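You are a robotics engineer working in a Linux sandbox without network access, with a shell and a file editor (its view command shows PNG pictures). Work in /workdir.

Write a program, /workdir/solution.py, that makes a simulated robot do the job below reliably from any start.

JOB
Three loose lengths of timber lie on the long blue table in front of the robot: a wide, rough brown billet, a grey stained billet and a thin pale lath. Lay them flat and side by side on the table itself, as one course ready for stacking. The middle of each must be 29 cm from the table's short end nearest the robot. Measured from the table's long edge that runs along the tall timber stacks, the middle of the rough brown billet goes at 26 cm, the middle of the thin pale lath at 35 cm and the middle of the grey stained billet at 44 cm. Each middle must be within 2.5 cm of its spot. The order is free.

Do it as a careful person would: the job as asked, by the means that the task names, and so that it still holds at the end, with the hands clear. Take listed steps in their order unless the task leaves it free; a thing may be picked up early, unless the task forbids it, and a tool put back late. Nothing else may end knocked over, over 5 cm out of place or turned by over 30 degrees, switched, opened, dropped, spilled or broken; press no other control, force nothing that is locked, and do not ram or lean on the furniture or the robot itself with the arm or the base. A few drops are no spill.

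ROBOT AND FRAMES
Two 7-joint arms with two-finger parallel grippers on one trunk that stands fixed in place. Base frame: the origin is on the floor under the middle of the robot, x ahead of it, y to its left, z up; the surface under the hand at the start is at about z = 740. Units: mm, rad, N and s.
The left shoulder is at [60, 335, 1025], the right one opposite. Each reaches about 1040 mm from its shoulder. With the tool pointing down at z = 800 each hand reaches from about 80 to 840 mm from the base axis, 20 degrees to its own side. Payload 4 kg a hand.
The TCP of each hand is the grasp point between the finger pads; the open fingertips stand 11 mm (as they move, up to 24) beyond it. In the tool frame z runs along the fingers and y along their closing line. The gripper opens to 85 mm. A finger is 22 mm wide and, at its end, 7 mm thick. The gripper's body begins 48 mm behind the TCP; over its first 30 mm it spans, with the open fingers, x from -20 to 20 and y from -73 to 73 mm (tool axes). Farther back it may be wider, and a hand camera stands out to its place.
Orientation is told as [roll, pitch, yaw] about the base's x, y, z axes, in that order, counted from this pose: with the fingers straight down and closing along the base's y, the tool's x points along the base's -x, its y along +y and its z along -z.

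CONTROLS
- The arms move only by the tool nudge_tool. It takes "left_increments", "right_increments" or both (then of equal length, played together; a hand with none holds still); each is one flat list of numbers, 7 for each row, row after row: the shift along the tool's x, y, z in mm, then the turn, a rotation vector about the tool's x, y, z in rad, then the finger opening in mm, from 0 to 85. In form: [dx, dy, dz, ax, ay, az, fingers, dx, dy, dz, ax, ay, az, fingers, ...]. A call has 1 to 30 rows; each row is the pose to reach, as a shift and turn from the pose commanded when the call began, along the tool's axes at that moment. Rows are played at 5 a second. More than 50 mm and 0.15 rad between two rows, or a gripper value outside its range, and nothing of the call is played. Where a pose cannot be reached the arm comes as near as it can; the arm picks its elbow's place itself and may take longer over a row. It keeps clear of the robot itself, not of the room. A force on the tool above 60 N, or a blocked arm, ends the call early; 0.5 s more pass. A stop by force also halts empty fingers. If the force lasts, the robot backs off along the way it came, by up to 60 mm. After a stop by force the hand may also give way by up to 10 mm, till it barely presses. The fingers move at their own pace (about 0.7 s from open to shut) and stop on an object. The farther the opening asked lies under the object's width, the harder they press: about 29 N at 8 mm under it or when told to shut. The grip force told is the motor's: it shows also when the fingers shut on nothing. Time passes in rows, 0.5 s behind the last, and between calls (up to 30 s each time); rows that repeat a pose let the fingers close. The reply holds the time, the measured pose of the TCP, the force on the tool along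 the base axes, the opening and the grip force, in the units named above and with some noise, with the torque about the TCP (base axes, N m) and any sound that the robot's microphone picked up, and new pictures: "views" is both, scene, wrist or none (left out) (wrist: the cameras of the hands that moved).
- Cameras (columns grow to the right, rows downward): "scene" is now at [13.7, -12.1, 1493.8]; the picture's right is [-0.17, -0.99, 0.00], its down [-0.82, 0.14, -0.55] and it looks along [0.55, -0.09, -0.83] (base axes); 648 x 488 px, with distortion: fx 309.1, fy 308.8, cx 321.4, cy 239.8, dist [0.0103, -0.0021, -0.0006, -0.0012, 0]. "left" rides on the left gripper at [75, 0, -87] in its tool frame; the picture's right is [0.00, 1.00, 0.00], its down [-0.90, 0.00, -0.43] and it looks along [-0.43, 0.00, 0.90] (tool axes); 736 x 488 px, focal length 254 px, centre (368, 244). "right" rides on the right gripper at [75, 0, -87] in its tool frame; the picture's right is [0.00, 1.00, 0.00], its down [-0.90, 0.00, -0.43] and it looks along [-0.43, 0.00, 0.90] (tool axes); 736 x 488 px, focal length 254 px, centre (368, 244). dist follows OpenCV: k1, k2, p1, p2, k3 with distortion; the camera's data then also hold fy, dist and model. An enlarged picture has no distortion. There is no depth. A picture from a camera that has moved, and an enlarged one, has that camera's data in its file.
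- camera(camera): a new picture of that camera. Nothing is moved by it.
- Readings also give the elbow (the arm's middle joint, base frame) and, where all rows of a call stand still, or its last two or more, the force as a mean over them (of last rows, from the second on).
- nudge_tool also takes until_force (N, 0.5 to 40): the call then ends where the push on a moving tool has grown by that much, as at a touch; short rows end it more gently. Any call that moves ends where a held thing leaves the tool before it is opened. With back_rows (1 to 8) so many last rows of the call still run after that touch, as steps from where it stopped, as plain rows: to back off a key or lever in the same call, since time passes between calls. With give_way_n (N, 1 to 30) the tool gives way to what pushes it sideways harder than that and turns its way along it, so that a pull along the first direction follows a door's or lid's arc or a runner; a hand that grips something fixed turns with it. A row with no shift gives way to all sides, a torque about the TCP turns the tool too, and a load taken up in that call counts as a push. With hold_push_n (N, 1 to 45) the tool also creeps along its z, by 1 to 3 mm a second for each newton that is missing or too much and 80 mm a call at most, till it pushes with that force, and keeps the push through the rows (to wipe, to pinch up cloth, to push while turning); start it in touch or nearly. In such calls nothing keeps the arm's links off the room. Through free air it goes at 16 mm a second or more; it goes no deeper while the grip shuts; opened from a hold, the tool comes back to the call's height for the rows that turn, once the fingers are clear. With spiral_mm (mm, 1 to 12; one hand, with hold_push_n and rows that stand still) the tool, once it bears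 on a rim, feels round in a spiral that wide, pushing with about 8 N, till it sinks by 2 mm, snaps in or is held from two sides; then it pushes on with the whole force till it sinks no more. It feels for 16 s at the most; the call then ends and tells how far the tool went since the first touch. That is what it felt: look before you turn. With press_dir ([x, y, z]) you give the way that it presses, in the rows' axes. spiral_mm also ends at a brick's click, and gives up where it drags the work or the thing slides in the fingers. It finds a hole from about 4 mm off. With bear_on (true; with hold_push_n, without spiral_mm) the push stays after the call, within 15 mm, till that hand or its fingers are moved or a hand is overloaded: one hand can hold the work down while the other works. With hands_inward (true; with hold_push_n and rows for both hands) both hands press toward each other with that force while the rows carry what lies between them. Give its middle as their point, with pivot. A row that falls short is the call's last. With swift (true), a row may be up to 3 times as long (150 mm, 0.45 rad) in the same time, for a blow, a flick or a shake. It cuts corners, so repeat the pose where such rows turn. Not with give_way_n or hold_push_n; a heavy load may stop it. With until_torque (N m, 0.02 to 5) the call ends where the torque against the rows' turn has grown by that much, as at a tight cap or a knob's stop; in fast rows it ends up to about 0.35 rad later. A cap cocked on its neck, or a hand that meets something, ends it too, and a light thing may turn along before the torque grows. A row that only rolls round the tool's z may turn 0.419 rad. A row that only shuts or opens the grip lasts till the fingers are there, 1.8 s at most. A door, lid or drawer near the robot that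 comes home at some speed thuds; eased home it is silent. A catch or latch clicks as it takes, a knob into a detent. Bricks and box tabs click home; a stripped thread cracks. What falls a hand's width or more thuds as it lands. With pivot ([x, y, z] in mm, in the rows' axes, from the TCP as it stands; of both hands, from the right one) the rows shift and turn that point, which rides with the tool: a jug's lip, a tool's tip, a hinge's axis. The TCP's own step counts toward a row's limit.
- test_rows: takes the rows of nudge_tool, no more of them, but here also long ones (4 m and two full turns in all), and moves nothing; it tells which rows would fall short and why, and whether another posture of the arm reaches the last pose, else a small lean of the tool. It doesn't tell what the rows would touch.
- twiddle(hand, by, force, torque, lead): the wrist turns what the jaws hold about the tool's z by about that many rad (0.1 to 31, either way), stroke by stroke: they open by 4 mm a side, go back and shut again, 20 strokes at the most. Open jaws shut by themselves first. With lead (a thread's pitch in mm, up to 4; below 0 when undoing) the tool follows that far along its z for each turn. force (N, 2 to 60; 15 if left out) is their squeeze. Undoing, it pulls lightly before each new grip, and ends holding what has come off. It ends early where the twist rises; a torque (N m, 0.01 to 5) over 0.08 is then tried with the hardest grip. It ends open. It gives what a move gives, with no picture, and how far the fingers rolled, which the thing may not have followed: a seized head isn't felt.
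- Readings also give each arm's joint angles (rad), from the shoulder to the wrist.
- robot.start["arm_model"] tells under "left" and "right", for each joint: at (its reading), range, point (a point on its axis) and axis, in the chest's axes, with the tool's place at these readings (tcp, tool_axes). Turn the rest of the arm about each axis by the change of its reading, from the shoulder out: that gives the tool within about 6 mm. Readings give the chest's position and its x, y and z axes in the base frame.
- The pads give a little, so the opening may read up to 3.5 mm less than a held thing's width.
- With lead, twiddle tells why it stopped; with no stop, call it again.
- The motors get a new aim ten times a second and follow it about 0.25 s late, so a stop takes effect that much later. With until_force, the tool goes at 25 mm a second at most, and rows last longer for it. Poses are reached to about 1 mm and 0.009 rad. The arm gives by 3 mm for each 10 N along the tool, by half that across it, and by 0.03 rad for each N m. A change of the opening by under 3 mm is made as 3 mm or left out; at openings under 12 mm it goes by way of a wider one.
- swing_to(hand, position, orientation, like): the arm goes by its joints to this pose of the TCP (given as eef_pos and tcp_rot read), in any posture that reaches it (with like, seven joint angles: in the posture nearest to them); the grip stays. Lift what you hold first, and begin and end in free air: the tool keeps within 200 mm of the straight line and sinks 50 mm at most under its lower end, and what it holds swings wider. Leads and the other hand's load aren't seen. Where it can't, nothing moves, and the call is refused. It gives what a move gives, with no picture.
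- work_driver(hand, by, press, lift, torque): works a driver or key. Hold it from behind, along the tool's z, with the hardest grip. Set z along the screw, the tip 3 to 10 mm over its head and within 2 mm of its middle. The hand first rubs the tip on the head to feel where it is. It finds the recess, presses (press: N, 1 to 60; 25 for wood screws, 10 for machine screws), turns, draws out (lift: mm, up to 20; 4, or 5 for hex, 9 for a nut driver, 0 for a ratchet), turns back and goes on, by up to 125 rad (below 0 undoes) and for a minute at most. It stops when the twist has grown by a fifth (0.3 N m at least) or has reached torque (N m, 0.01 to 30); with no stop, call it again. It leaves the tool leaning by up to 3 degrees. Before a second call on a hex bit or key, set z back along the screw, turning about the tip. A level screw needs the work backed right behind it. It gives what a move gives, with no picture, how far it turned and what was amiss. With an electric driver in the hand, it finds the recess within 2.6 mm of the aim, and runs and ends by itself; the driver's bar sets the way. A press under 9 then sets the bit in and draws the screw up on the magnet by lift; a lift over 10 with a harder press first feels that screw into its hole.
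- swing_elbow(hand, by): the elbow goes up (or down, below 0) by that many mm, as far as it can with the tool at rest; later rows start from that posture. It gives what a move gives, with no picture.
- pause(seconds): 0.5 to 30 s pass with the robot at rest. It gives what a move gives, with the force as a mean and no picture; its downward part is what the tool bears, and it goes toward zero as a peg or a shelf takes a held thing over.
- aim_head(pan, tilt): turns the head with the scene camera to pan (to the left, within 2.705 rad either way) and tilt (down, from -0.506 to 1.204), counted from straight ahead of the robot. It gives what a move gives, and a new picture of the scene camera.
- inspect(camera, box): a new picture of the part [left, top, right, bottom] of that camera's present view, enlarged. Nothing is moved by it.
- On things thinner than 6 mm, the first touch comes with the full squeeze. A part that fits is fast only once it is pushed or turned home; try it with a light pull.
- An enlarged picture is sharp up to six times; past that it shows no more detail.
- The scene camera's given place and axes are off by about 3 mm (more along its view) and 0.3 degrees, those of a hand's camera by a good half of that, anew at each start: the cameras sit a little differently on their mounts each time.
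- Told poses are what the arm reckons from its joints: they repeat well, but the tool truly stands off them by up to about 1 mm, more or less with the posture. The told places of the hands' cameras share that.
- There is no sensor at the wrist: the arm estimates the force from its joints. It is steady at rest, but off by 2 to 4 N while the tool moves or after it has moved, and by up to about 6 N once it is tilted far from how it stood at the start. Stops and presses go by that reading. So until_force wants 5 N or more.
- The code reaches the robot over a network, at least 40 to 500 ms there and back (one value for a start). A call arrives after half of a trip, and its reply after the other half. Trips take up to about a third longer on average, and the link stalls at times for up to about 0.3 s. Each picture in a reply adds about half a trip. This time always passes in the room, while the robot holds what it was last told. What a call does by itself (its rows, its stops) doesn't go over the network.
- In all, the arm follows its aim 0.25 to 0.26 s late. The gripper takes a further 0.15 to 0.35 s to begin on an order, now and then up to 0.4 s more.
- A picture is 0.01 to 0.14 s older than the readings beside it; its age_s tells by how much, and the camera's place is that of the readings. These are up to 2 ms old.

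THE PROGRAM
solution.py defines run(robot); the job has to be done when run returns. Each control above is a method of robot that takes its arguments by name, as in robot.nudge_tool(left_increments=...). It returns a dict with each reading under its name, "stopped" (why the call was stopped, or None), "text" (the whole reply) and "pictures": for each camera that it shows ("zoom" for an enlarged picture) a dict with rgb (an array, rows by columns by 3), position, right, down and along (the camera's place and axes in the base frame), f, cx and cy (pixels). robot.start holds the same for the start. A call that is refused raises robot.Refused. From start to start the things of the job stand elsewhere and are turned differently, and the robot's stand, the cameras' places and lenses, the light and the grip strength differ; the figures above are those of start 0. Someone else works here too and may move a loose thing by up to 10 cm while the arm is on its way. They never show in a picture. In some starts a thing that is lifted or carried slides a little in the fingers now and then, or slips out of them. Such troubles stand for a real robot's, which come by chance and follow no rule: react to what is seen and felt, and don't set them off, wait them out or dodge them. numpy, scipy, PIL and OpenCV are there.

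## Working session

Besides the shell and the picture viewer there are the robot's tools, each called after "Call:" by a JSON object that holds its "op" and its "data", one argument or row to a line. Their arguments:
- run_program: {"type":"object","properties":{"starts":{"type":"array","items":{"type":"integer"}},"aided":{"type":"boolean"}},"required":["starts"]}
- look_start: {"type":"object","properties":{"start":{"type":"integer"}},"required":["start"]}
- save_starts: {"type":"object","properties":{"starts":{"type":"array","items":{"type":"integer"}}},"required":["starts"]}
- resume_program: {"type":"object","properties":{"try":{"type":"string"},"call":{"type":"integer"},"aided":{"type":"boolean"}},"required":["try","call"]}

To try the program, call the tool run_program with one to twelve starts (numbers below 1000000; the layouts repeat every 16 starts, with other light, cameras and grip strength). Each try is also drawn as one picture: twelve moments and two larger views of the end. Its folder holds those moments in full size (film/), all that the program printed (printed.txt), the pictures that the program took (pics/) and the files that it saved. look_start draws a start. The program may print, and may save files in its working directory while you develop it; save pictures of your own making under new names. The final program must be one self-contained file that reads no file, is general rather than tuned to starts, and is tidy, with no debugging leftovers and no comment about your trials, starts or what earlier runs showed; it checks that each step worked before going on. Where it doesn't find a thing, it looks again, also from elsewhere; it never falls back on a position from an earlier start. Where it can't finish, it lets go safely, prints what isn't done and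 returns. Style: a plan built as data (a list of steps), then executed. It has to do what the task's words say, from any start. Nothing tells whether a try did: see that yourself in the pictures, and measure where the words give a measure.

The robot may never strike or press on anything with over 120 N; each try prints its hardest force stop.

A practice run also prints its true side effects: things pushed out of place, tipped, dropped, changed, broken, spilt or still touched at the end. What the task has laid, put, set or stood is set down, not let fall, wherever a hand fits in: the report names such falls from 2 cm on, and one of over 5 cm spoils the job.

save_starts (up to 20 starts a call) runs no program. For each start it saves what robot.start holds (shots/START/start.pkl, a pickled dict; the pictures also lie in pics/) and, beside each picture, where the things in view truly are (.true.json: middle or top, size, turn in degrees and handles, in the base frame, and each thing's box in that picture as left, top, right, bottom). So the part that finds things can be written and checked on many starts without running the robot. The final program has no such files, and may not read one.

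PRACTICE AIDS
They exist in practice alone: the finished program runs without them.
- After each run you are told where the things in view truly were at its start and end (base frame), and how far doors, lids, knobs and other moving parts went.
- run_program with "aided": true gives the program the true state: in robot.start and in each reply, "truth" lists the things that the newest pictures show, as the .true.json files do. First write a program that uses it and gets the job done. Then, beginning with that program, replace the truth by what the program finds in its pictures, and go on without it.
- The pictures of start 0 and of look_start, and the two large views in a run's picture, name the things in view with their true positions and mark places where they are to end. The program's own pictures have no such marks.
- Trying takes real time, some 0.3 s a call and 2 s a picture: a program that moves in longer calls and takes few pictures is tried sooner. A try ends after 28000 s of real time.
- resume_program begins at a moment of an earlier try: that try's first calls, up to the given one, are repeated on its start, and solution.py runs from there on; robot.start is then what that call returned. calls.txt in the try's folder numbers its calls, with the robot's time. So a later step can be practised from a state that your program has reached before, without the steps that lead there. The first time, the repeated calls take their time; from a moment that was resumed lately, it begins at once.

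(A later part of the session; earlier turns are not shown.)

View /workdir/my/a.png

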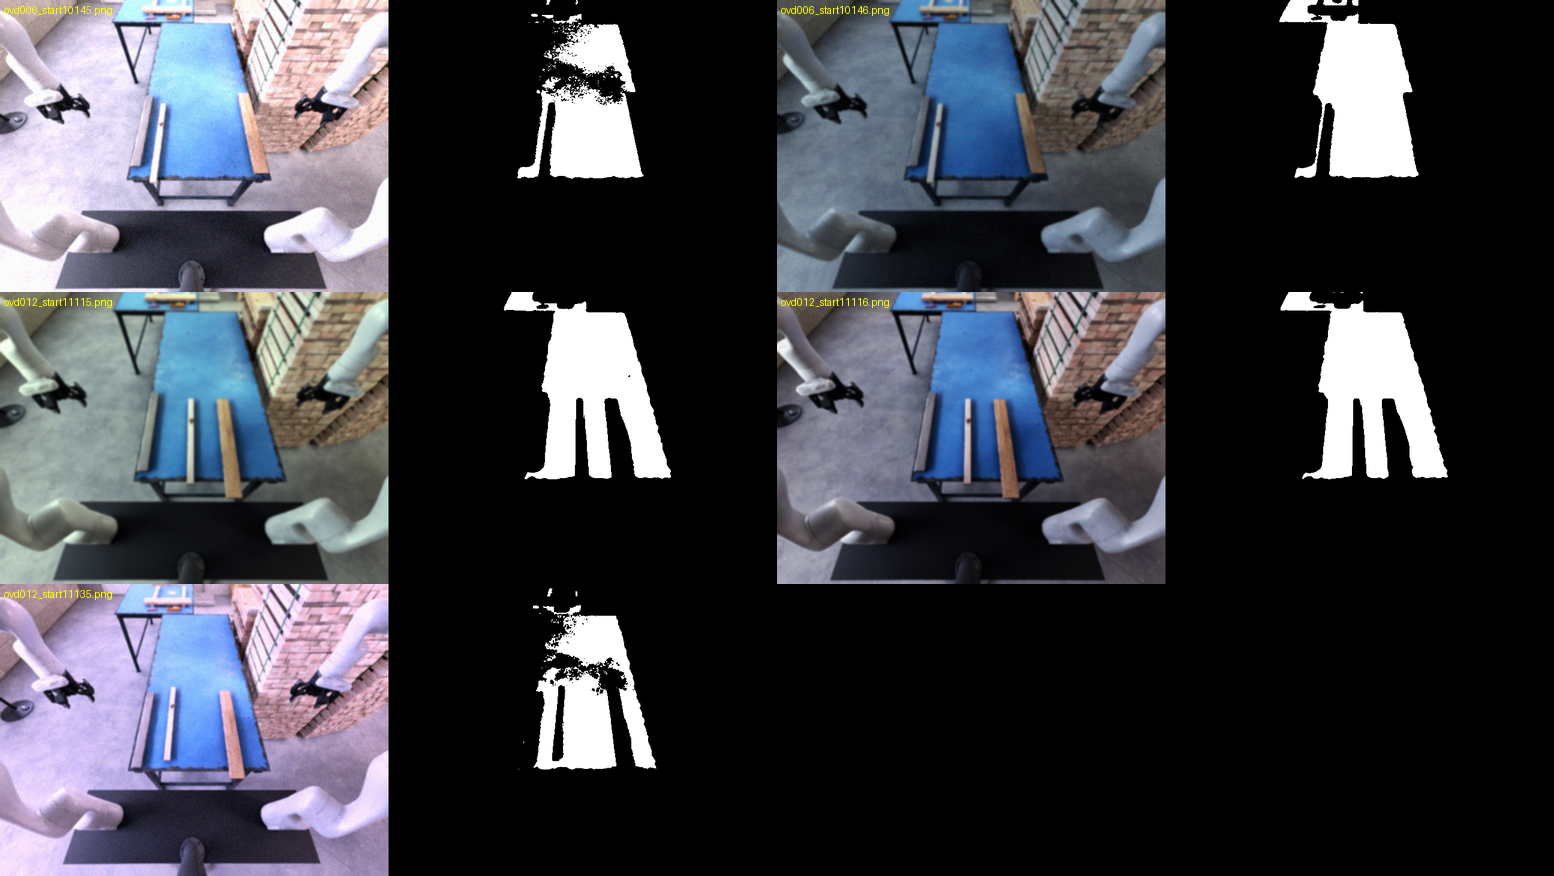

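```bash
cd /workdir/my; ls; cat build.sh; wc -l part1.py part2.py; cat part1.py
```

```text
a.png
al0.png
al1.png
al2.png
al3.png
al4.png
al5.png
al6.png
b.png
build.sh
col.py
col2.py
col3.py
col4.py
col5.py
col_scene.npy
data.py
devtail.py
ed.py
ev1.py
ev2.py
ev3.py
ev4.py
ev4old.py
ev5.py
ev6.py
ev7.py
ev8.py
mont.py
o1.txt
o2.txt
ovd006_start10145.png
ovd006_start10146.png
ovd012_start11115.png
ovd012_start11116.png
ovd012_start11135.png
part1.py
part1_v1.py
part1_v2.py
part2.py
part2_v1.py
scenes0.png
scenes1.png
scenes2.png
scenes3.png
score.py
stress.py
stress2.py
stress3.py
stress4.py
t1.py
t2.py
t3.py
t4.py
t5.py
t6.py
vis1.py
vis2.py
vis3.py
vis4.py
#!/bin/bash
cd /workdir/my; cat part1.py part2.py "$@" > ../solution.py; python3 -c "import sys; sys.path.insert(0,'/workdir'); import solution"; rm -rf ../__pycache__
  442 part1.py
  408 part2.py
  850 total
"""Lay three lengths of timber flat and side by side on the blue table.

The head camera surveys the table and the timber. From that a plan is built as a
list of steps and executed; a step that finds things other than planned raises
Trouble, upon which the hand lets go safely and a new plan is built from a new survey.

Units are mm, rad and N. A place is (x, y, yaw) in the base frame.
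"""
from collections import namedtuple

import cv2
import numpy as np
from scipy.ndimage import gaussian_filter1d
from scipy.optimize import least_squares
from scipy.spatial.transform import Rotation

# ----------------------------------------------------------------------------- the job

# tone is (blue - red) / (blue + red), 0 for the floor; shade is the red against the blue of
# the table's paint; from_edge is the middle's distance from the table's edge along the stacks.
Timber = namedtuple("Timber", "name length width height tone shade from_edge")
TIMBERS = (
    Timber("rough brown billet", 554, 65, 22, -0.24, 1.04, 260),
    Timber("grey stained billet", 490, 50, 24, -0.03, 0.82, 440),
    Timber("thin pale lath", 500, 30, 20, -0.09, 1.28, 350),
)
FROM_END = 290
TABLE_Z = 740
TABLE_WIDTH = 683
PAINT_TONE = 0.18                   # the table's paint is bluer than this
WORK_LENGTH = 1100                  # the part of the table that is searched
WORN, RIM = 15, 32                  # the top's dark, worn border: its usual and its greatest width
END_RIM_SHADE, SIDE_RIM_SHADE, SHADOW_SHADE = 0.42, 0.56, 0.24      # timber is lighter than these
END_FACE = 3                        # how much of the top's end face the head sees
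AIM = 10, 0.03                      # mm and rad; a piece farther off is laid again
ALLOWED = 20, 0.09                  # the job's tolerance, less what a survey may err
MAX_PLANS = 12

# ----------------------------------------------------------------------------- the robot

HANDS = ("left", "right")
SIDE = {"left": 1, "right": -1}
SHOULDER = {"left": np.array([60, 335, 1025]), "right": np.array([60, -335, 1025])}
FINGERS_DOWN = np.diag([-1.0, 1.0, -1.0])
HAND_LENGTH = 310                   # from the wrist to the TCP
EASY_REACH = 705                    # from the shoulder to the wrist
MAX_OPENING = 85
FINGER_THICKNESS = 8
FINGER_DEPTH = 120                  # of the fingertips, in their camera's view
LEAST_ROOM = 10                     # beside a piece, for a finger to be tried there
TOUCH = 12                          # the rise in force that ends a move toward the table
SLIDE_PUSH, SLIDE_BY = 12, 30
HIGH_HOVER, LOW_HOVER = 180, 50     # along the fingers, back from the gripping pose
LIFT, LIFT_OVER = 35, 45            # over the bare table, and over other timber
CLEAR_Z = 930                       # above this a hand travels freely
PARK = 450, 455, 1000               # x, y to the hand's own side, z
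PARK_YAW = 0.35                     # outward, which keeps the last joint off its end
ELBOW_OUT = [-1.1, 0.7, -1.4, 1.6, 0.7, 1.45, 2.4]
HEAD_POSES = ((0.0, 1.0), (0.2, 0.85), (-0.2, 1.15))
LOOKOUT = 400, 150, 1080            # from here a hand's camera overlooks the table


class Trouble(Exception):
    """A step did not work, or things are not as the plan has them."""


# ----------------------------------------------------------------------------- geometry

def to_base(place, along, across):
    """Base x, y of points given along and across a place."""
    along, across = np.broadcast_arrays(along, across)
    c, s = np.cos(place[2]), np.sin(place[2])
    return np.stack([place[0] + c * along - s * across, place[1] + s * along + c * across], -1)


def to_local(place, xy):
    """The inverse of to_base."""
    dx, dy = xy[..., 0] - place[0], xy[..., 1] - place[1]
    c, s = np.cos(place[2]), np.sin(place[2])
    return c * dx + s * dy, c * dy - s * dx


def shifted(place, along=0.0, across=0.0, turn=0.0):
    return np.array([*to_base(place, along, across), place[2] + turn])


def half_turns(angle):
    """The smallest turn that brings a bar to the same direction."""
    return (angle + np.pi / 2) % np.pi - np.pi / 2


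def near(a, b, mm, rad):
    return np.linalg.norm(a[:2] - b[:2]) <= mm and abs(half_turns(a[2] - b[2])) <= rad


def distance_to(timber, place, xy):
    """How far points lie outside a piece's footprint."""
    along, across = to_local(place, xy)
    return np.hypot(np.maximum(np.abs(along) - timber.length / 2, 0),
                    np.maximum(np.abs(across) - timber.width / 2, 0))


def gap_to_others(timber, place, places):
    """The least distance from a piece at this place to any other piece."""
    points = to_base(place, np.linspace(-0.5, 0.5, 41)[:, None] * timber.length,
                     np.linspace(-0.5, 0.5, 5) * timber.width)
    return min((distance_to(other, at, points).min() for other, at in places.items() if other != timber),
               default=np.inf)


def finger_room(timber, place, places):
    """The free width to the right and to the left of a piece's middle."""
    room = []
    for side in (-1, 1):
        points = to_base(place, np.linspace(-20, 20, 5), side * timber.width / 2)
        room.append(min((distance_to(other, at, points).min() for other, at in places.items()
                         if other != timber and side * to_local(place, nearest_on(other, at, place))[1] >= 0),
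                        default=np.inf))
    return np.array(room)


def nearest_on(timber, place, xy):
    """The point of a piece's middle line that is nearest to xy."""
    return to_base(place, np.clip(to_local(place, xy)[0], -timber.length / 2, timber.length / 2), 0)


def finger_clearances(timber, place, places):
    """How far the right and the left finger are to stand off a piece's sides."""
    widest = min(11, (MAX_OPENING - timber.width) / 2)
    return np.clip((finger_room(timber, place, places) - FINGER_THICKNESS) / 2, 3.5, widest)


def ramp(values, zero, one):
    return np.clip((values - zero) / (one - zero), 0, 1)


class Table(namedtuple("Table", "corner width stacks_on_right")):
    """corner is the place of the near right corner, its yaw along the table's length."""

    def spot(self, timber):
        """Where a piece is to lie, along and across the table, at the scale that it is seen in."""
        across = timber.from_edge if self.stacks_on_right else TABLE_WIDTH - timber.from_edge
        return np.array([FROM_END, across]) * self.width / TABLE_WIDTH

    def place(self, spot):
        return shifted(self.corner, *spot)

    def inset(self, xy):
        """How far points lie inside the near end and the long edges."""
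        along, across = to_local(self.corner, xy)
        return np.minimum(along, np.minimum(across, self.width - across))


# ----------------------------------------------------------------------------- seeing

def floor_colour(picture):
    """The commonest grey of a wide view, which tells a camera's brightness and colour cast."""
    pixels = cv2.blur(np.asarray(picture["rgb"], np.float32), (4, 4))[::4, ::4].reshape(-1, 3) + 1
    pixels = pixels[pixels.min(1) >= 0.5 * np.median(pixels)]
    tones = (pixels[:, 2] - pixels[:, 0]) / (pixels[:, 2] + pixels[:, 0])
    counts, bins = np.histogram(tones, np.arange(-0.06, 0.27, 0.01))
    commonest = bins[gaussian_filter1d(counts.astype(float), 2, mode="constant").argmax()] + 0.005
    off = np.abs(tones - commonest)
    return np.median(pixels[off <= max(0.03, off.min())], 0)


def mount_error(picture):
    """How far a hand's camera sits to its right, by where the open fingers mirror each other."""
    dark = ramp(np.asarray(picture["rgb"], np.float32).max(2), 100, 60)
    row, column = int(picture["cy"]), int(picture["cx"])
    band = dark[row + 26:row + 106]
    mirrored = band[:, column - 150:column - 20][:, ::-1]
    shift = min(range(-20, 21),
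                key=lambda s: np.abs(mirrored - band[:, column + 20 + s:column + 150 + s]).mean())
    return -shift / 2 * FINGER_DEPTH / picture["f"]


# wood: how much like any timber, own: how much like this piece rather than another.
Maps = namedtuple("Maps", "wood own counts shade")


class View:
    """A picture, balanced so that the floor is a neutral grey, and sampled at points of the room."""

    def __init__(self, picture, floor, sideways=0.0):
        self.picture = picture
        self.axes = np.array([picture["right"], picture["down"], picture["along"]], float)
        self.position = np.asarray(picture["position"], float) + sideways * self.axes[0]
        rgb = cv2.GaussianBlur(np.asarray(picture["rgb"], np.float32), (0, 0), 0.7) / floor
        red, blue = rgb[..., 0], rgb[..., 2]
        self.tone = (blue - red) / (blue + red + 0.13)
        self.paint = np.float32((self.tone > PAINT_TONE) & (blue > 0.55))
        self.shade = red / (np.median(blue[self.paint > 0]) if self.paint.any() else np.float32(1))
        self.clear = np.ones(red.shape, np.float32)

    def project(self, points):
        """Columns, rows and depths of base points."""
        p = self.picture
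        local = (points - self.position) @ self.axes.T
        depth = np.maximum(local[..., 2], 1e-3)
        x, y = (np.clip(local[..., i] / depth, -2.5, 2.5) for i in (0, 1))
        if p.get("dist") is not None:
            k1, k2, p1, p2, k3 = p["dist"]
            r2 = x * x + y * y
            gain = 1 + r2 * (k1 + r2 * (k2 + r2 * k3))
            x, y = (x * gain + 2 * p1 * x * y + p2 * (r2 + 2 * x * x),
                    y * gain + p1 * (r2 + 2 * y * y) + 2 * p2 * x * y)
        return p["f"] * x + p["cx"] - 0.5, p.get("fy", p["f"]) * y + p["cy"] - 0.5, depth

    def sample(self, xy, z, *images):
        """The images' values on a grid of points at height z; 0 outside the picture."""
        points = np.concatenate([xy, np.full(xy.shape[:-1] + (1,), z)], -1)
        column, row, _ = self.project(points)
        column, row = column.astype(np.float32), row.astype(np.float32)
        return [cv2.remap(image, column, row, cv2.INTER_LINEAR) for image in images]

    def hide_arm(self, joints):
        """Blank out an arm, given its shoulder, elbow, wrist and TCP."""
        for start, end, radius in zip(joints, joints[1:], (75, 70, 90)):
            for column, row, depth in zip(*self.project(np.linspace(start, end, 14))):
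                if depth > radius:
                    size = int(self.picture["f"] * radius / depth)
                    cv2.circle(self.clear, (int(column), int(row)), size, 0, -1)

    def hide_fingers(self, opening):
        """Blank out the gripper in the picture of its own camera."""
        rows, columns = np.indices(self.clear.shape)
        right = (columns - self.picture["cx"]) / self.picture["f"]
        down = (rows - self.picture["cy"]) / self.picture["f"]
        beside = np.abs(right) > (opening / 2 - 4) / FINGER_DEPTH
        self.clear[(down > 0.61) | ((down > 0.09) & beside)] = 0

    def maps(self, table, timber, xy):
        """How a grid of points looks at the height of a piece's top.

        Only what has the table behind it counts, as the floor is as grey as timber.
        """
        z = TABLE_Z + timber.height
        tone, shade, clear = self.sample(xy, z, self.tone, self.shade, self.clear)
        stretch = (self.position[2] - TABLE_Z) / (self.position[2] - z)
        behind = self.position[:2] + (xy - self.position[:2]) * stretch
        inset, from_end = table.inset(behind), to_local(table.corner, behind)[0]
        darkest = np.select([from_end < RIM, inset < RIM], [END_RIM_SHADE, SIDE_RIM_SHADE], SHADOW_SHADE)
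        wood = ramp(tone, 0.21, 0.05) * ramp(shade, darkest - 0.1, darkest + 0.1)
        odd = {piece: np.hypot((tone - piece.tone) / 0.05, np.log(shade / piece.shade + 0.01) / 0.2)
               for piece in TIMBERS}
        own = wood * ramp(odd.pop(timber) - np.minimum(*odd.values()), 0.7, -0.7)
        counts = (clear > 0.99) & (inset > -2)
        return Maps(*(np.float32(layer) for layer in (wood, own, counts, shade)))


def step_filter(values, sigma):
    """The rise of values along their rows, scaled so that a sharp step gives its height."""
    return gaussian_filter1d(values, sigma, axis=1, order=1, mode="nearest") * sigma * 2.5


def rough_corner(view):
    """The table's corner by the band of its width that holds the most paint, or None."""
    cell = 5
    x, y = np.meshgrid(np.arange(0, 1500, cell), np.arange(-900, 900, cell), indexing="ij")
    xy = np.stack([x, y], -1).astype(float)
    points = xy[view.sample(xy, TABLE_Z, view.paint * view.clear)[0] > 0.5]
    if len(points) * cell ** 2 < 300_000:
        return None
    bins = np.arange(-1800.0, 1800, cell) + cell / 2
    painted = TABLE_WIDTH - 2 * WORN

    def fullest_band(yaw):
        counts = np.histogram(to_local((0, 0, yaw), points)[1], bins)[0]
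        sums = np.convolve(counts, np.ones(painted // cell), "valid")
        return sums.max(), yaw, bins[sums.argmax()]

    _, yaw, right = max(map(fullest_band, np.arange(-0.6, 0.6, 0.006)))
    along, across = to_local((0, 0, yaw), points)
    counts = np.histogram(along[(across > right) & (across < right + painted)], bins)[0]
    end = bins[step_filter(counts[None].astype(float), 4).argmax()]
    return shifted((0, 0, yaw), end - WORN, right - WORN)


def edge_points(view, xy):
    """On rows of points that run outward over an edge: the paint's ends, and the rim's ends."""
    paint, shade, clear = view.sample(xy, TABLE_Z, view.paint, view.shade, view.clear)
    step = step_filter(shade, 2.5)
    paint_ends, rim_ends = [], []
    for i in np.flatnonzero(clear.min(1) > 0.99):
        painted = np.flatnonzero(paint[i] > 0.5)
        if painted.size and painted[-1] < 60 and shade[i, painted[-1] + 6] < 0.62:
            paint_ends.append(xy[i, painted[-1]])
        j = 28 + step[i, 28:-8].argmax()
        if step[i, j] > 0.14 and shade[i, j - 6] < 0.52 and shade[i, j + 7] > 0.55:
            rim_ends.append(xy[i, j])
    if len(rim_ends) < 20:
        rim_ends = []
    return np.reshape(paint_ends, (-1, 2)), np.reshape(rim_ends, (-1, 2))


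def find_table(view):
    """The table, or None. An edge that timber hides is told by the paint and the rim's width."""
    rough = rough_corner(view)
    if rough is None:
        return None
    outward = np.arange(-45.0, 30.0)
    lengthwise = np.arange(40.0, WORK_LENGTH, 6)[:, None]
    crosswise = np.arange(30.0, TABLE_WIDTH - 30, 6)[:, None]
    rows = ((-outward, crosswise), (lengthwise, -outward), (lengthwise, TABLE_WIDTH + outward))
    edges = [edge_points(view, to_base(rough, along, across)) for along, across in rows]
    if min(len(paint_ends) for paint_ends, _ in edges) < 20 or sum(len(e[1]) for e in edges) < 40:
        return None

    def misfit(guess):
        corner, width, rim = guess[:3], guess[3], guess[4]

        def inset(side, points):
            along, across = to_local(corner, points)
            return (along, across, width - across)[side]

        return np.concatenate([np.r_[0.25 * (inset(side, paint_ends) - rim), inset(side, rim_ends)]
                               for side, (paint_ends, rim_ends) in enumerate(edges)])

    fit = least_squares(misfit, [*rough, TABLE_WIDTH, WORN], loss="soft_l1", f_scale=1.5,
                        x_scale=[1, 1, 1e-3, 1, 1])
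    corner, width = shifted(fit.x[:3], along=END_FACE), fit.x[3]
    if abs(width - TABLE_WIDTH) > 25 or np.median(np.abs(fit.fun)) > 2.5:
        return None

    def timber_share(across):
        xy = to_base(corner, lengthwise + 500, across)
        return (view.sample(xy, TABLE_Z, view.tone)[0] < -0.1).mean()

    beyond = np.arange(50.0, 500.0, 10)
    return Table(corner, width, timber_share(-beyond) >= timber_share(width + beyond))


def outline(view, timber, place):
    """Ends and sides of a piece's silhouette in the plane of its top, from its middle."""
    share = timber.height / (view.position[2] - TABLE_Z)
    bounds = []
    for eye, half in zip(to_local(place, view.position[:2]), (timber.length / 2, timber.width / 2)):
        bounds.append((min(-half, -half + (eye + half) * share), max(half, half + (eye - half) * share)))
    return bounds


def fit_across(view, table, timber, place, reach, slopes):
    """Shift and turn a place so that the piece's long edges match the picture."""
    _, (right, left) = outline(view, timber, place)
    along = np.arange(-timber.length / 2 + 15, timber.length / 2 - 15, 4)[:, None]
    across = np.arange(-110.0, 111.0)
    wood, own, counts, shade = view.maps(table, timber, to_base(place, along, across))
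    counts = cv2.erode(counts, np.ones((1, 5), np.uint8))
    rise = step_filter(wood, 2.0) * counts
    contrast = np.minimum(np.abs(step_filter(shade, 2.0)), 0.4) * counts
    fill = cv2.blur((wood + own - 1) * counts, (timber.width | 1, 1))
    shifts = np.arange(-reach, reach + 0.1, 0.5)

    def along_line(image, offset, slope):
        columns = (offset + shifts + slope * along - across[0]).astype(np.float32)
        rows = np.broadcast_to(np.arange(len(along), dtype=np.float32)[:, None], columns.shape)
        return cv2.remap(image, columns, rows.copy(), cv2.INTER_LINEAR).mean(0)

    def score(slope):
        # A side face may be lit or black, so either its upper or its lower edge shows.
        half = timber.width / 2
        return (np.maximum(*(along_line(contrast + rise, edge, slope) for edge in (-half, right)))
                + np.maximum(*(along_line(contrast - rise, edge, slope) for edge in (half, left)))
                + along_line(fill, 0, slope))

    scores = np.array([score(slope) for slope in slopes])
    i, j = np.unravel_index(scores.argmax(), scores.shape)
    return shifted(place, across=shifts[j], turn=np.arctan(slopes[i]))


def fit_along(view, table, timber, place, reach):
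    """Shift a place lengthwise onto the piece's ends; it stays where no end is in sight."""
    (back, front), _ = outline(view, timber, place)
    along = np.arange(back - reach, front + reach + 2)
    across = np.linspace(-0.25, 0.25, 5) * timber.width
    wood, _, counts, _ = view.maps(table, timber, to_base(place, along[:, None], across))
    total = np.concatenate([[0], np.cumsum(((2 * wood - 1) * counts).mean(1))])
    shifts = np.arange(-reach, reach + 1)
    starts = shifts + reach
    scores = total[starts + int(round(front - back))] - total[starts] - 0.15 * np.abs(shifts)
    return shifted(place, along=shifts[scores.argmax()])


def fit_timber(view, table, timber, place):
    """The place of a piece that lies close to the given one."""
    place = fit_across(view, table, timber, place, 30, np.linspace(-0.08, 0.08, 33))
    place = fit_along(view, table, timber, place, 120)
    return fit_across(view, table, timber, place, 5, np.linspace(-0.012, 0.012, 25))


Match = namedtuple("Match", "in_sight is_timber right_colour")


def match(view, table, timber, place):
    """The share of a piece's top that is in sight, and what that part looks like."""
    along = np.arange(-timber.length / 2 + 8, timber.length / 2 - 8, 4)[:, None]
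    across = np.linspace(-0.5, 0.5, 9) * (timber.width - 14)
    wood, own, counts, _ = view.maps(table, timber, to_base(place, along, across))
    seen = counts > 0
    if not seen.any():
        return Match(0.0, False, False)
    return Match(seen.mean(), wood[seen].mean() > 0.85, own[seen].mean() > 0.55)


def search_timber(view, table, timber, known):
    """Where on the table a piece most likely lies, apart from the pieces already known."""
    cell, half = 5, 170
    steps = (np.arange(2 * half + 1) - half) * float(cell)
    middle = shifted(table.corner, WORK_LENGTH / 2 - 100, table.width / 2)
    xy = to_base(middle, steps[:, None], steps)
    wood, own, counts, _ = view.maps(table, timber, xy)
    evidence = 1.4 * wood + 0.6 * own - 1
    for other, place in known.items():
        evidence[distance_to(other, place, xy) < 3] = -1
    layers = evidence * counts, np.float32(np.clip(table.inset(xy), 0, 150))
    footprint = int(timber.width / cell) | 1, int(timber.length / cell) | 1
    best_score, best = -np.inf, None
    for turn in np.radians(np.arange(-90, 90, 2.5)):
        spin = cv2.getRotationMatrix2D((half, half), -np.degrees(turn), 1)
        likeness, inset = (cv2.warpAffine(layer, spin, layer.shape) for layer in layers)
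        fill = cv2.blur(likeness, footprint, borderType=cv2.BORDER_CONSTANT)
        # Of the places that look alike, as when both ends overhang, the innermost is taken.
        score = np.where(inset > 0, fill + inset / 3000, -np.inf)
        i, j = np.unravel_index(score.argmax(), score.shape)
        if score[i, j] > best_score:
            best_score, best = score[i, j], shifted(shifted(middle, turn=turn), steps[i], steps[j])
    return best


def find_timbers(view, table, known):
    """The known places, with those of the other pieces that this view shows well."""
    places = dict(known)
    for timber in TIMBERS:
        if timber not in places:
            place = fit_timber(view, table, timber, search_timber(view, table, timber, places))
            seen = match(view, table, timber, place)
            only_one_left = (len(places) == len(TIMBERS) - 1
                             and all(distance_to(other, at, place) > 0 for other, at in places.items()))
            if seen.in_sight > 0.5 and seen.is_timber and (seen.right_colour or only_one_left):
                places[timber] = place
    return places
```

```bash
cd /workdir/my; cat part2.py; cat devtail.py
```

```text
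# ----------------------------------------------------------------------------- planning

Move = namedtuple("Move", "timber spot steps")
Step = namedtuple("Step", "action move")
CARRY = ("approach", "line_up", "descend", "grip", "lift", "carry", "set_down", "release", "check")
SLIDE = ("approach", "line_up", "slide", "check")


def crosses_others(timber, source, target, places):
    """Whether the straight way between two places leads over another piece."""
    way = np.array([*(target - source)[:2], half_turns(target[2] - source[2])])
    return any(gap_to_others(timber, source + share * way, places) < 4 for share in np.linspace(0.1, 1, 19))


def next_move(table, places, wedged, dropped):
    """The best move toward the finished course, or None.

    No finger fits beside wedged pieces; dropped ones are set down anew wherever they fell.
    """
    goals = {timber: table.place(table.spot(timber)) for timber in places}
    to_do = [timber for timber in TIMBERS if timber in places
             and (timber in dropped or not near(places[timber], goals[timber], *AIM))]
    grippable = [timber for timber in to_do
                 if timber not in wedged and finger_room(timber, places[timber], places).min() >= LEAST_ROOM]

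    ready = [timber for timber in grippable if gap_to_others(timber, goals[timber], places) >= 20]
    if ready:
        timber = min(ready, key=lambda t: crosses_others(t, places[t], goals[t], places))
        return Move(timber, table.spot(timber), CARRY)

    slides = []
    for timber in to_do:
        if timber not in grippable:
            right, left = finger_room(timber, places[timber], places)
            place = shifted(places[timber], across=SLIDE_BY if left > right else -SLIDE_BY)
            if max(right, left) >= SLIDE_BY + LEAST_ROOM and table.inset(place) > 60:
                slides.append((table.inset(place), Move(timber, to_local(table.corner, place), SLIDE)))
    if slides:
        return max(slides, key=lambda slide: slide[0])[1]

    for timber in grippable:
        def in_nobodys_way(spot):
            return min(gap_to_others(timber, table.place(spot), others) for others in (places, goals)) >= 35

        if any(gap_to_others(other, goals[other], {timber: places[timber]}) < 20 for other in to_do):
            spots = [(FROM_END, across) for across in np.arange(80, table.width - 80, 10)]
            spots = sorted(spots, key=lambda spot: np.linalg.norm((table.place(spot) - places[timber])[:2]))
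            for spot in filter(in_nobodys_way, spots):
                return Move(timber, spot, CARRY)
    return None


def build_plan(table, places, wedged, dropped):
    """The list of steps that leads from these places to the finished course."""
    places, wedged, dropped, plan = dict(places), set(wedged), set(dropped), []
    for _ in range(3 * len(TIMBERS)):
        move = next_move(table, places, wedged, dropped)
        if move is None:
            break
        plan += [Step(action, move) for action in move.steps]
        yaw = places[move.timber][2] if move.steps == SLIDE else table.corner[2]
        places[move.timber] = np.array([*table.place(move.spot)[:2], yaw])
        wedged.discard(move.timber)
        dropped.discard(move.timber)
    return plan


# ----------------------------------------------------------------------------- moving

def tool_axes(yaw, lean=0.0):
    """The tool's axes with the fingers down, their tips leaning ahead by lean."""
    return Rotation.from_euler("yz", [-lean, yaw]).as_matrix() @ FINGERS_DOWN


def fingertip_reach(opening):
    """How far the fingertips stand beyond the TCP; they swing on links as they shut."""
    return 11 + 0.92 * (np.sqrt(57.15 ** 2 - (opening / 2 - 4.9) ** 2) - 43.04)


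def stretch(hand, place, lean):
    """The distance from the shoulder to the wrist, at its longest while working at a place."""
    point, fingers = np.array([*place[:2], TABLE_Z + 25]), tool_axes(half_turns(place[2]), lean)[:, 2]
    return max(np.linalg.norm(point - (HAND_LENGTH + back) * fingers - SHOULDER[hand])
               for back in (0, HIGH_HOVER))


def choose_hand(source, target):
    """The hand that reaches both places best, and the least lean that it needs."""
    for lean in (0.0, 0.1, 0.2, 0.3):
        needs = {hand: max(stretch(hand, source, lean), stretch(hand, target, lean)) for hand in HANDS}
        hand = min(needs, key=needs.get)
        if needs[hand] <= EASY_REACH:
            break
    return hand, lean


class Arms:
    """Straight moves to poses in the base frame, and the pictures that come with them."""

    def __init__(self, robot):
        self.robot = robot
        self.reply = robot.start
        pictures = robot.start["pictures"]
        self.floor_colours = {camera: floor_colour(picture) for camera, picture in pictures.items()}
        self.mount_errors = {hand: mount_error(pictures[hand]) for hand in HANDS}

    def read(self, hand, name):
        return np.array(self.reply[f"{hand}_{name}"], float)

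    def position(self, hand):
        return self.read(hand, "eef_pos")

    def axes(self, hand):
        return Rotation.from_euler("xyz", self.read(hand, "tcp_rot")).as_matrix() @ FINGERS_DOWN

    def nudge(self, hand, position, axes, opening, step, **options):
        """One call along a straight line, in rows of step mm; tells whether it ran to its end."""
        now = self.axes(hand)
        shift = now.T @ (position - self.position(hand))
        turn = Rotation.from_matrix(now.T @ axes).as_rotvec()
        count = int(min(29, max(1, np.linalg.norm(shift) / step + 1, np.linalg.norm(turn) / 0.08 + 1)))
        shares = [*np.arange(1, count + 1) / count, 1]
        rows = [float(value) for share in shares for value in (*share * shift, *share * turn, opening)]
        self.reply = self.robot.nudge_tool(**{f"{hand}_increments": rows}, **options)
        return not self.reply["stopped"]

    def go(self, hand, position, axes, opening, step=40, within=5, **options):
        """Move through free air."""
        for _ in range(2):
            if not self.nudge(hand, position, axes, opening, step, **options):
                raise Trouble(f"the {hand} hand was stopped: {self.reply['stopped']}")
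            if np.linalg.norm(self.position(hand) - position) <= within:
                return
        raise Trouble(f"the {hand} hand fell short of its aim")

    def lower(self, hand, position, axes, opening):
        """Move down gently until there or on something; returns how far above position it ended.

        The force estimate can stop a free move too, so only a stop that repeats is a touch.
        """
        last_stop = np.inf
        for _ in range(5):
            arrived = self.nudge(hand, position, axes, opening, 4, until_force=TOUCH)
            z = self.position(hand)[2]
            if arrived or last_stop - z < 2.5:
                break
            last_stop = z
        return z - position[2]

    def set_fingers(self, hand, opening):
        self.reply = self.robot.nudge_tool(**{f"{hand}_increments": [0, 0, 0, 0, 0, 0, float(opening)] * 2})

    def rise(self, hand):
        """Go straight up to the height of free travel, the fingers as they are."""
        x, y, z = self.position(hand)
        if z < CLEAR_Z - 15:
            inward = SHOULDER[hand][:2] - (x, y)
            opening = min(MAX_OPENING, max(0.0, float(self.read(hand, "opening"))))
            axes = self.axes(hand)
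            self.go(hand, np.array([x, y, max(z, TABLE_Z + 90)]), axes, opening, step=20, within=12)
            self.go(hand, np.array([*((x, y) + 0.05 * inward), CLEAR_Z]), axes, opening, within=25)

    def park(self):
        """Both hands beside the table, out of the head's view, with the elbows outward."""
        for hand in HANDS:
            position, yaw = np.array(PARK) * (1, SIDE[hand], 1), SIDE[hand] * PARK_YAW
            if np.linalg.norm(self.position(hand) - position) > 25:
                self.rise(hand)
                self.go(hand, position, tool_axes(yaw), MAX_OPENING, within=25)
            if self.read(hand, "joint angles")[2] > 0:
                try:
                    self.reply = self.robot.swing_to(hand=hand, position=position.tolist(),
                                                     orientation=[0, 0, yaw], like=ELBOW_OUT)
                except self.robot.Refused:
                    print(f"the {hand} arm keeps its posture")

    def head_view(self):
        view = View(self.reply["pictures"]["scene"], self.floor_colours["scene"])
        for hand in HANDS:
            tcp = self.position(hand)
            wrist = tcp - HAND_LENGTH * self.axes(hand)[:, 2]
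            view.hide_arm([SHOULDER[hand], self.read(hand, "elbow"), wrist, tcp])
        return view

    def hand_view(self, hand):
        view = View(self.reply["pictures"][hand], self.floor_colours[hand], self.mount_errors[hand])
        view.hide_fingers(float(self.read(hand, "opening")))
        return view

    def overviews(self):
        """Views of the table from ever other standpoints."""
        for pan, tilt in HEAD_POSES:
            self.reply = self.robot.aim_head(pan=pan, tilt=tilt)
            yield self.head_view()
        self.reply = self.robot.aim_head(pan=HEAD_POSES[0][0], tilt=HEAD_POSES[0][1])
        for hand in HANDS:
            position = np.array(LOOKOUT) * (1, SIDE[hand], 1)
            self.go(hand, position, tool_axes(0), MAX_OPENING, within=25, views="wrist")
            view = self.hand_view(hand)
            self.park()
            yield view


# ----------------------------------------------------------------------------- working

class Worker:
    """Executes the steps of a plan; each action of a step is a method here."""

    def __init__(self, robot):
        self.arms = Arms(robot)
        self.table = None
        self.places = {}        # of the pieces, as the last survey saw them
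        self.surveyed = False   # no move has been begun since that survey
        self.unchanged = False  # that survey saw the same as the one before it
        self.wedged = set()     # pieces beside which a finger found no room
        self.dropped = set()    # pieces that slipped out of the fingers
        self.held = None        # the piece that the fingers were shut on
        self.hand = None        # this and what follows belong to the move in hand
        self.lean = self.found = self.target = self.opening = self.grip_z = self.carry_z = None

    def survey(self):
        """Clear the view, then find the table and every piece anew."""
        self.arms.park()
        before, self.places = self.places, {}
        for view in self.arms.overviews():
            if not self.places:
                self.table = find_table(view) or self.table
            if self.table is not None:
                self.places = find_timbers(view, self.table, self.places)
            if len(self.places) == len(TIMBERS):
                break
        self.surveyed = True
        self.unchanged = (before.keys() == self.places.keys()
                          and all(near(before[timber], self.places[timber], 6, 0.02) for timber in before))

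    def suspect(self, timber):
        """A piece seems to have been moved: survey anew, unless that has just proved it false."""
        if not self.unchanged:
            raise Trouble(f"the {timber.name} is not where the survey saw it")

    def pose_at(self, place, z, back=0.0):
        """The hand's position and axes at a place, drawn back along the fingers."""
        axes = tool_axes(half_turns(place[2]), self.lean)
        return np.array([*place[:2], z]) - back * axes[:, 2], axes

    def holds(self):
        return self.held is not None and abs(self.arms.read(self.hand, "opening") - self.held.width) < 6

    def approach(self, move):
        """Hover high over the piece and find it with the hand's camera."""
        timber, surveyed = move.timber, self.places[move.timber]
        self.surveyed = False
        self.target = self.table.place(move.spot)
        self.hand, self.lean = choose_hand(surveyed, self.target)
        self.grip_z = TABLE_Z + 3 + fingertip_reach(timber.width) * np.cos(self.lean) + 11 * np.sin(self.lean)
        self.arms.go(self.hand, *self.pose_at(surveyed, self.grip_z, HIGH_HOVER), MAX_OPENING, views="wrist")
        view = self.arms.hand_view(self.hand)
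        self.found = fit_timber(view, self.table, timber, surveyed)
        if not match(view, self.table, timber, self.found).is_timber:
            raise Trouble(f"the {timber.name} is not under the hand")
        if near(self.found, surveyed, 24, 0.04):
            # The head's camera errs alike on the piece and on the table, so the target shifts along.
            self.target[:2] += (self.found - surveyed)[:2]
        else:
            self.suspect(timber)

    def line_up(self, move):
        """Hover just over the piece, measure it closely, and see that nothing has moved."""
        timber = move.timber
        self.opening = timber.width + finger_clearances(timber, self.places[timber], self.places).sum()
        self.arms.go(self.hand, *self.pose_at(self.found, self.grip_z, LOW_HOVER), self.opening,
                     step=25, views="both")
        view = self.arms.hand_view(self.hand)
        found = fit_across(view, self.table, timber, self.found, 30, np.linspace(-0.06, 0.06, 41))
        if match(view, self.table, timber, found).is_timber and near(found, self.found, 6, 0.025):
            self.found = found
        else:
            self.suspect(timber)
        view = self.arms.head_view()
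        for piece, place in self.places.items():
            seen = match(view, self.table, piece, place)
            slid = not near(fit_along(view, self.table, piece, place, 120), place, 20, np.inf)
            if seen.in_sight > 0.2 and (slid or not seen.is_timber):
                self.suspect(piece)

    def descend(self, move):
        """Bring the open fingers down on either side of the piece."""
        timber = move.timber
        right, left = finger_clearances(timber, self.places[timber], self.places)
        self.found = shifted(self.found, across=(left - right) / 2)
        self.arms.go(self.hand, *self.pose_at(self.found, self.grip_z, LOW_HOVER - 15), self.opening,
                     step=15, within=2)
        if self.arms.lower(self.hand, *self.pose_at(self.found, self.grip_z), self.opening) > 6:
            if min(right, left) < 6:
                self.wedged.add(timber)
            raise Trouble(f"the fingers met something on their way down at the {timber.name}")

    def grip(self, move):
        self.held = move.timber
        self.arms.set_fingers(self.hand, 0)
        if not self.holds():
            raise Trouble(f"what the fingers shut on is not as wide as the {move.timber.name}")

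    def check_hold(self):
        if not self.holds():
            raise Trouble(f"the {self.held.name} has slipped out")

    def move_held(self, place, step):
        self.arms.go(self.hand, *self.pose_at(place, self.carry_z), 0, step=step)
        self.check_hold()

    def lift(self, move):
        crossing = crosses_others(move.timber, self.places[move.timber], self.target, self.places)
        self.carry_z = self.grip_z + (LIFT_OVER if crossing else LIFT)
        self.move_held(self.found, step=10)

    def carry(self, move):
        self.move_held(self.target, step=25)

    def set_down(self, move):
        """Lower the piece till the table bears it; it may have sunk a little in the fingers."""
        above = self.arms.lower(self.hand, *self.pose_at(self.target, self.grip_z - 1), 0)
        self.check_hold()
        if above > 16:
            raise Trouble(f"the {move.timber.name} met something above the table")

    def release(self, move):
        opening = move.timber.width + 2 * finger_clearances(move.timber, self.target, self.places).min()
        self.arms.set_fingers(self.hand, opening)
        if self.arms.read(self.hand, "opening") < opening - 3:
            raise Trouble("the fingers did not open")
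        self.held = None

    def slide(self, move):
        """Draw a piece away from its neighbour with the shut fingertips on its top."""
        top = TABLE_Z + move.timber.height + fingertip_reach(0)
        self.arms.set_fingers(self.hand, 0)
        position, axes = self.pose_at(self.found, top - 5)
        if self.arms.lower(self.hand, position, axes, 0) > 15:
            raise Trouble(f"the fingertips met something above the {move.timber.name}")
        for xy in (self.found[:2], self.target[:2]):
            position = np.array([*xy, self.arms.position(self.hand)[2]])
            if not self.arms.nudge(self.hand, position, axes, 0, 3, hold_push_n=SLIDE_PUSH):
                raise Trouble(f"the slide was stopped: {self.arms.reply['stopped']}")

    def check(self, move):
        """Survey again: the piece is to be at its target, and the others where they were."""
        before = self.places
        self.wedged.discard(move.timber)
        self.dropped.discard(move.timber)
        self.survey()
        for timber, place in before.items():
            tolerance = AIM
            if timber == move.timber:
                place, tolerance = self.table.place(move.spot), AIM if move.steps == CARRY else (12, np.inf)
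            if timber not in self.places or not near(self.places[timber], place, *tolerance):
                raise Trouble(f"the {timber.name} does not lie as planned")

    def let_go(self):
        """After trouble: put back what is still held, and open the fingers."""
        if self.held is None:
            return
        arms, hand = self.arms, self.hand
        arms.reply = arms.robot.pause(seconds=1)
        here = arms.position(hand)
        if not self.holds():
            self.dropped.add(self.held)
        elif here[2] > self.grip_z + 4:
            arms.nudge(hand, np.array([*here[:2], self.carry_z]), arms.axes(hand), 0, 10)
            arms.nudge(hand, *self.pose_at(self.found, self.carry_z), 0, 20)
            arms.lower(hand, np.array([*arms.position(hand)[:2], self.grip_z - 1]), arms.axes(hand), 0)
        if arms.read(hand, "opening") > 5:
            arms.set_fingers(hand, min(MAX_OPENING, arms.read(hand, "opening") + 8))
        self.held = None

    def left_to_do(self):
        """In words, what the last survey shows to be undone."""
        if not self.surveyed:
            return ["the hands could not be moved clear to check the course"]
        if self.table is None:
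            return ["the table was not found"]
        undone = []
        for timber in TIMBERS:
            if timber not in self.places:
                undone.append(f"the {timber.name} was not found")
            elif not near(self.places[timber], self.table.place(self.table.spot(timber)), *ALLOWED):
                undone.append(f"the {timber.name} is not on its spot")
        return undone


def run(robot):
    worker = Worker(robot)
    for plans_left in range(MAX_PLANS, -1, -1):
        try:
            if not worker.surveyed:
                worker.let_go()
                worker.survey()
            plan = build_plan(worker.table, worker.places, worker.wedged, worker.dropped)
            if not plan or not plans_left:
                break
            for step in plan:
                getattr(worker, step.action)(step.move)
        except (Trouble, robot.Refused) as trouble:
            print(f"planning anew: {trouble}")
    undone = worker.left_to_do()
    print("not done: " + "; ".join(undone) if undone else "done: the three pieces lie on their spots")


# ---- development wrapper
import pickle as _pk, traceback as _tb, builtins as _bi
_OUT=[]; _LOG=[]
def print(*a): _OUT.append(' '.join(str(x) for x in a))
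np.set_printoptions(precision=2,suppress=True)
class _Proxy:
    def __init__(s,r): s._r=r; s.start=r.start; s.Refused=r.Refused; s.tag='start'; s.n=0
    def __getattr__(s,name):
        f=getattr(s._r,name)
        def g(**kw):
            r=f(**kw); s.n+=1
            h=[k.split('_')[0] for k in kw if k.endswith('increments')]
            extra=[l for l in r['text'].split('\n') if not l.startswith(('left_','right_','chest','head','time')) and 'joints allow' not in l and l!=r['stopped']]
            if h: h=h[0]; _OUT.append(f"    {s.n} t{r['time']} {s.tag} {h} {r[h+'_eef_pos']} F{r[h+'_ft_force']} o{r[h+'_opening']} j7 {r[h+'_joint angles'][6]}"+(f" STOP {r['stopped'][:110]}" if r['stopped'] else '')+(f' EXTRA {extra}' if extra else ''))
            if r.get('pictures'): _LOG.append(dict(tag=s.tag,read={k:v for k,v in r.items() if k not in('pictures',)},pictures=r['pictures']))
            return r
        return g
def _wrap(name):
    f=getattr(Worker,name)
    def g(self,*a):
        self.arms.robot.tag=name
        if name=='approach': print('MOVE',a[0].timber.name,np.array(a[0].spot),a[0].steps[2])
        _hook(self,name,a)
        r=f(self,*a)
        if name=='survey' and self.table is not None: print('SURVEY',self.table.corner,round(self.table.width),[(t.name.split()[1],np.array([*to_local(self.table.corner,p),np.degrees(half_turns(p[2]-self.table.corner[2]))]).round(1).tolist()) for t,p in self.places.items()])
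        if name in('approach','line_up'): print('  found',self.hand,self.lean,self.found,'target',self.target,'open',self.opening)
        return r
    setattr(Worker,name,g)
def _hook(w,name,a): pass
def _before(p): pass
for _n in set(CARRY+SLIDE+('survey','let_go')): _wrap(_n)
_run=run
def run(robot):
    p=_Proxy(robot)
    try:
        _before(p); _run(p)
    except Exception:
        _OUT.append(_tb.format_exc()); raise
    finally:
        open('out.txt','w').write('\n'.join(_OUT)+'\n'); _pk.dump(_LOG,open('log.pkl','wb'))
        _bi.print('\n'.join(l[:150] for l in _OUT if l.startswith(('planning','done','not done','the '))))
```

```bash
cd /workdir/my; cat ev4.py; cat ed.py; cat t6.py
```

```text
# survey accuracy on all first surveys of runs and on all saved starts
import sys,time
from data import *
exec(open('/workdir/my/part1.py').read())
K=dict(zip(('brown','grey','lath'),TIMBERS))
np.set_printoptions(precision=1,suppress=True,linewidth=200)
SH=dict(shots()); LAY={n%16:s for n,s in SH.items()}
def arms(v,rd):
    for h in HANDS:
        tcp=np.array(rd[h+'_eef_pos']); v.hide_arm([SHOULDER[h],np.array(rd[h+'_elbow']),tcp+[0,0,310],tcp])
def firsts():
    for n,L in logs('runs/0[01][0-9]_*'):
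        if n[:3] in('001','002'): continue
        e=[e for e in L if 'scene' in e['pictures'] and e['tag'] in('head','survey')][0]
        yield n,e['pictures']['scene'],e['read'],LAY[int(n.split('start')[1])%16]
def starts():
    for n,s in SH.items(): yield str(n),s['pictures']['scene'],s,s
def spoil(p,rng,k):
    rgb=np.asarray(p['rgb'],np.float32)
    g=np.exp(rng.normal(0,0.05*k,3)+rng.normal(0,0.12*k)); rgb=255*(np.clip(rgb*g,0,255)/255)**np.exp(rng.normal(0,.08*k))
    rgb=cv2.GaussianBlur(rgb,(0,0),0.3+abs(rng.normal(0,.5*k)))+rng.normal(0,abs(rng.normal(0,4*k)),rgb.shape)
    return dict(p,rgb=np.clip(rgb,0,255).astype(np.uint8))
if __name__=='__main__':
  src=firsts if sys.argv[1]=='f' else starts; k=float(sys.argv[2]); rng=np.random.default_rng(int(sys.argv[3]) if len(sys.argv)>3 else 0)
  R={k:[] for k in K}; TT=[]; C={k:[] for k in K}
  for n,p,rd,tr in src():
    if k: p=spoil(p,rng,k)
    v=View(p,floor_colour(p)); arms(v,rd); t0=time.time(); T=find_table(v)
    if T is None: print(n,'no table',floor_colour(p)); continue
    P=find_timbers(v,T,{}); ce=T.corner[:2]-tcorner(tr); TT.append([*ce,np.degrees(T.corner[2]),T.width])
    s=f'{n} tab {ce} yaw {np.degrees(T.corner[2]):.2f} w {T.width:.0f} {T.stacks_on_right}'; bad=not T.stacks_on_right
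    for q,t in K.items():
        if t not in P: s+=f' {q} MISSING'; bad=True; continue
        a,c=to_local(T.corner,P[t][:2]); d=np.array([a,c])-(tpose(tr,q)[:2]-tcorner(tr))+[0,5]
        s+=f' | {q} {d} {np.degrees(P[t][2]-T.corner[2]):.1f}'; R[q].append(d); bad|=np.abs(d).max()>13
        wood,own,counts,shade=v.maps(T,t,to_base(P[t],np.arange(-t.length/2+8,t.length/2-8,4)[:,None],np.linspace(-.5,.5,9)*(t.width-14)))
        C[q].append([own[counts>0].mean(),counts.mean(),wood[counts>0].mean()])
    if bad: print(s,f'{time.time()-t0:.1f}s')
  TT=np.array(TT); print('table',len(TT),TT.mean(0),TT.std(0),TT.min(0),TT.max(0))
  for q in K:
    r=np.array(R[q]); c=np.array(C[q])*100; print(q,len(r),r.mean(0),r.std(0),np.abs(r).max(0),'colour',np.median(c,0),c.min(0),c.max(0))
class Ed:
    def __init__(s,f): s.f=f; s.s=open(f).read()
    def rep(s,a,b):
        assert s.s.count(a)==1,(a,s.s.count(a)); s.s=s.s.replace(a,b)
    def between(s,a,b,new):
        i=s.s.index(a); j=s.s.index(b,i); s.s=s.s[:i]+new+s.s[j:]
    def save(s): open(s.f,'w').write(s.s)
from ev8 import *
np.set_printoptions(precision=1)
D=[];N=[]
for seed,k in((0,0),(5,1.5),(6,1.5)):
  rng=np.random.default_rng(seed); D=[]; N=[]
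  for n,p,rd,tr in firsts():
    if k: p=spoil(p,rng,k)
    v=View(p,floor_colour(p)); arms(v,rd); T=find_table(v); r=rough_corner(v)
    outward = np.arange(-45.0, 30.0); lengthwise = np.arange(40.0, WORK_LENGTH, 6)[:, None]; crosswise = np.arange(30.0, TABLE_WIDTH - 30, 6)[:, None]
    rows = ((-outward, crosswise), (lengthwise, -outward), (lengthwise, TABLE_WIDTH + outward))
    ed=[edge_points(v, to_base(r, a, c)) for a,c in rows]; cnt=[len(x) for e in ed for x in e]; N.append(cnt)
    if T is None: print(n,cnt,r[:2]-tcorner(tr)); cv2.imwrite(f'ovd{n}{seed}.png',np.hstack([p['rgb'][...,::-1],cv2.cvtColor(np.uint8(v.paint*255),cv2.COLOR_GRAY2BGR)]))
    else: D.append([*(shifted(r,290,350)-T.place(T.spot(TIMBERS[2])))[:2],np.degrees(r[2]-T.corner[2])])
  D=np.array(D); print(k,'rough-fine',D.mean(0),D.std(0),D.min(0),D.max(0),'counts min',np.min(N,0),'med',np.median(N,0))
```

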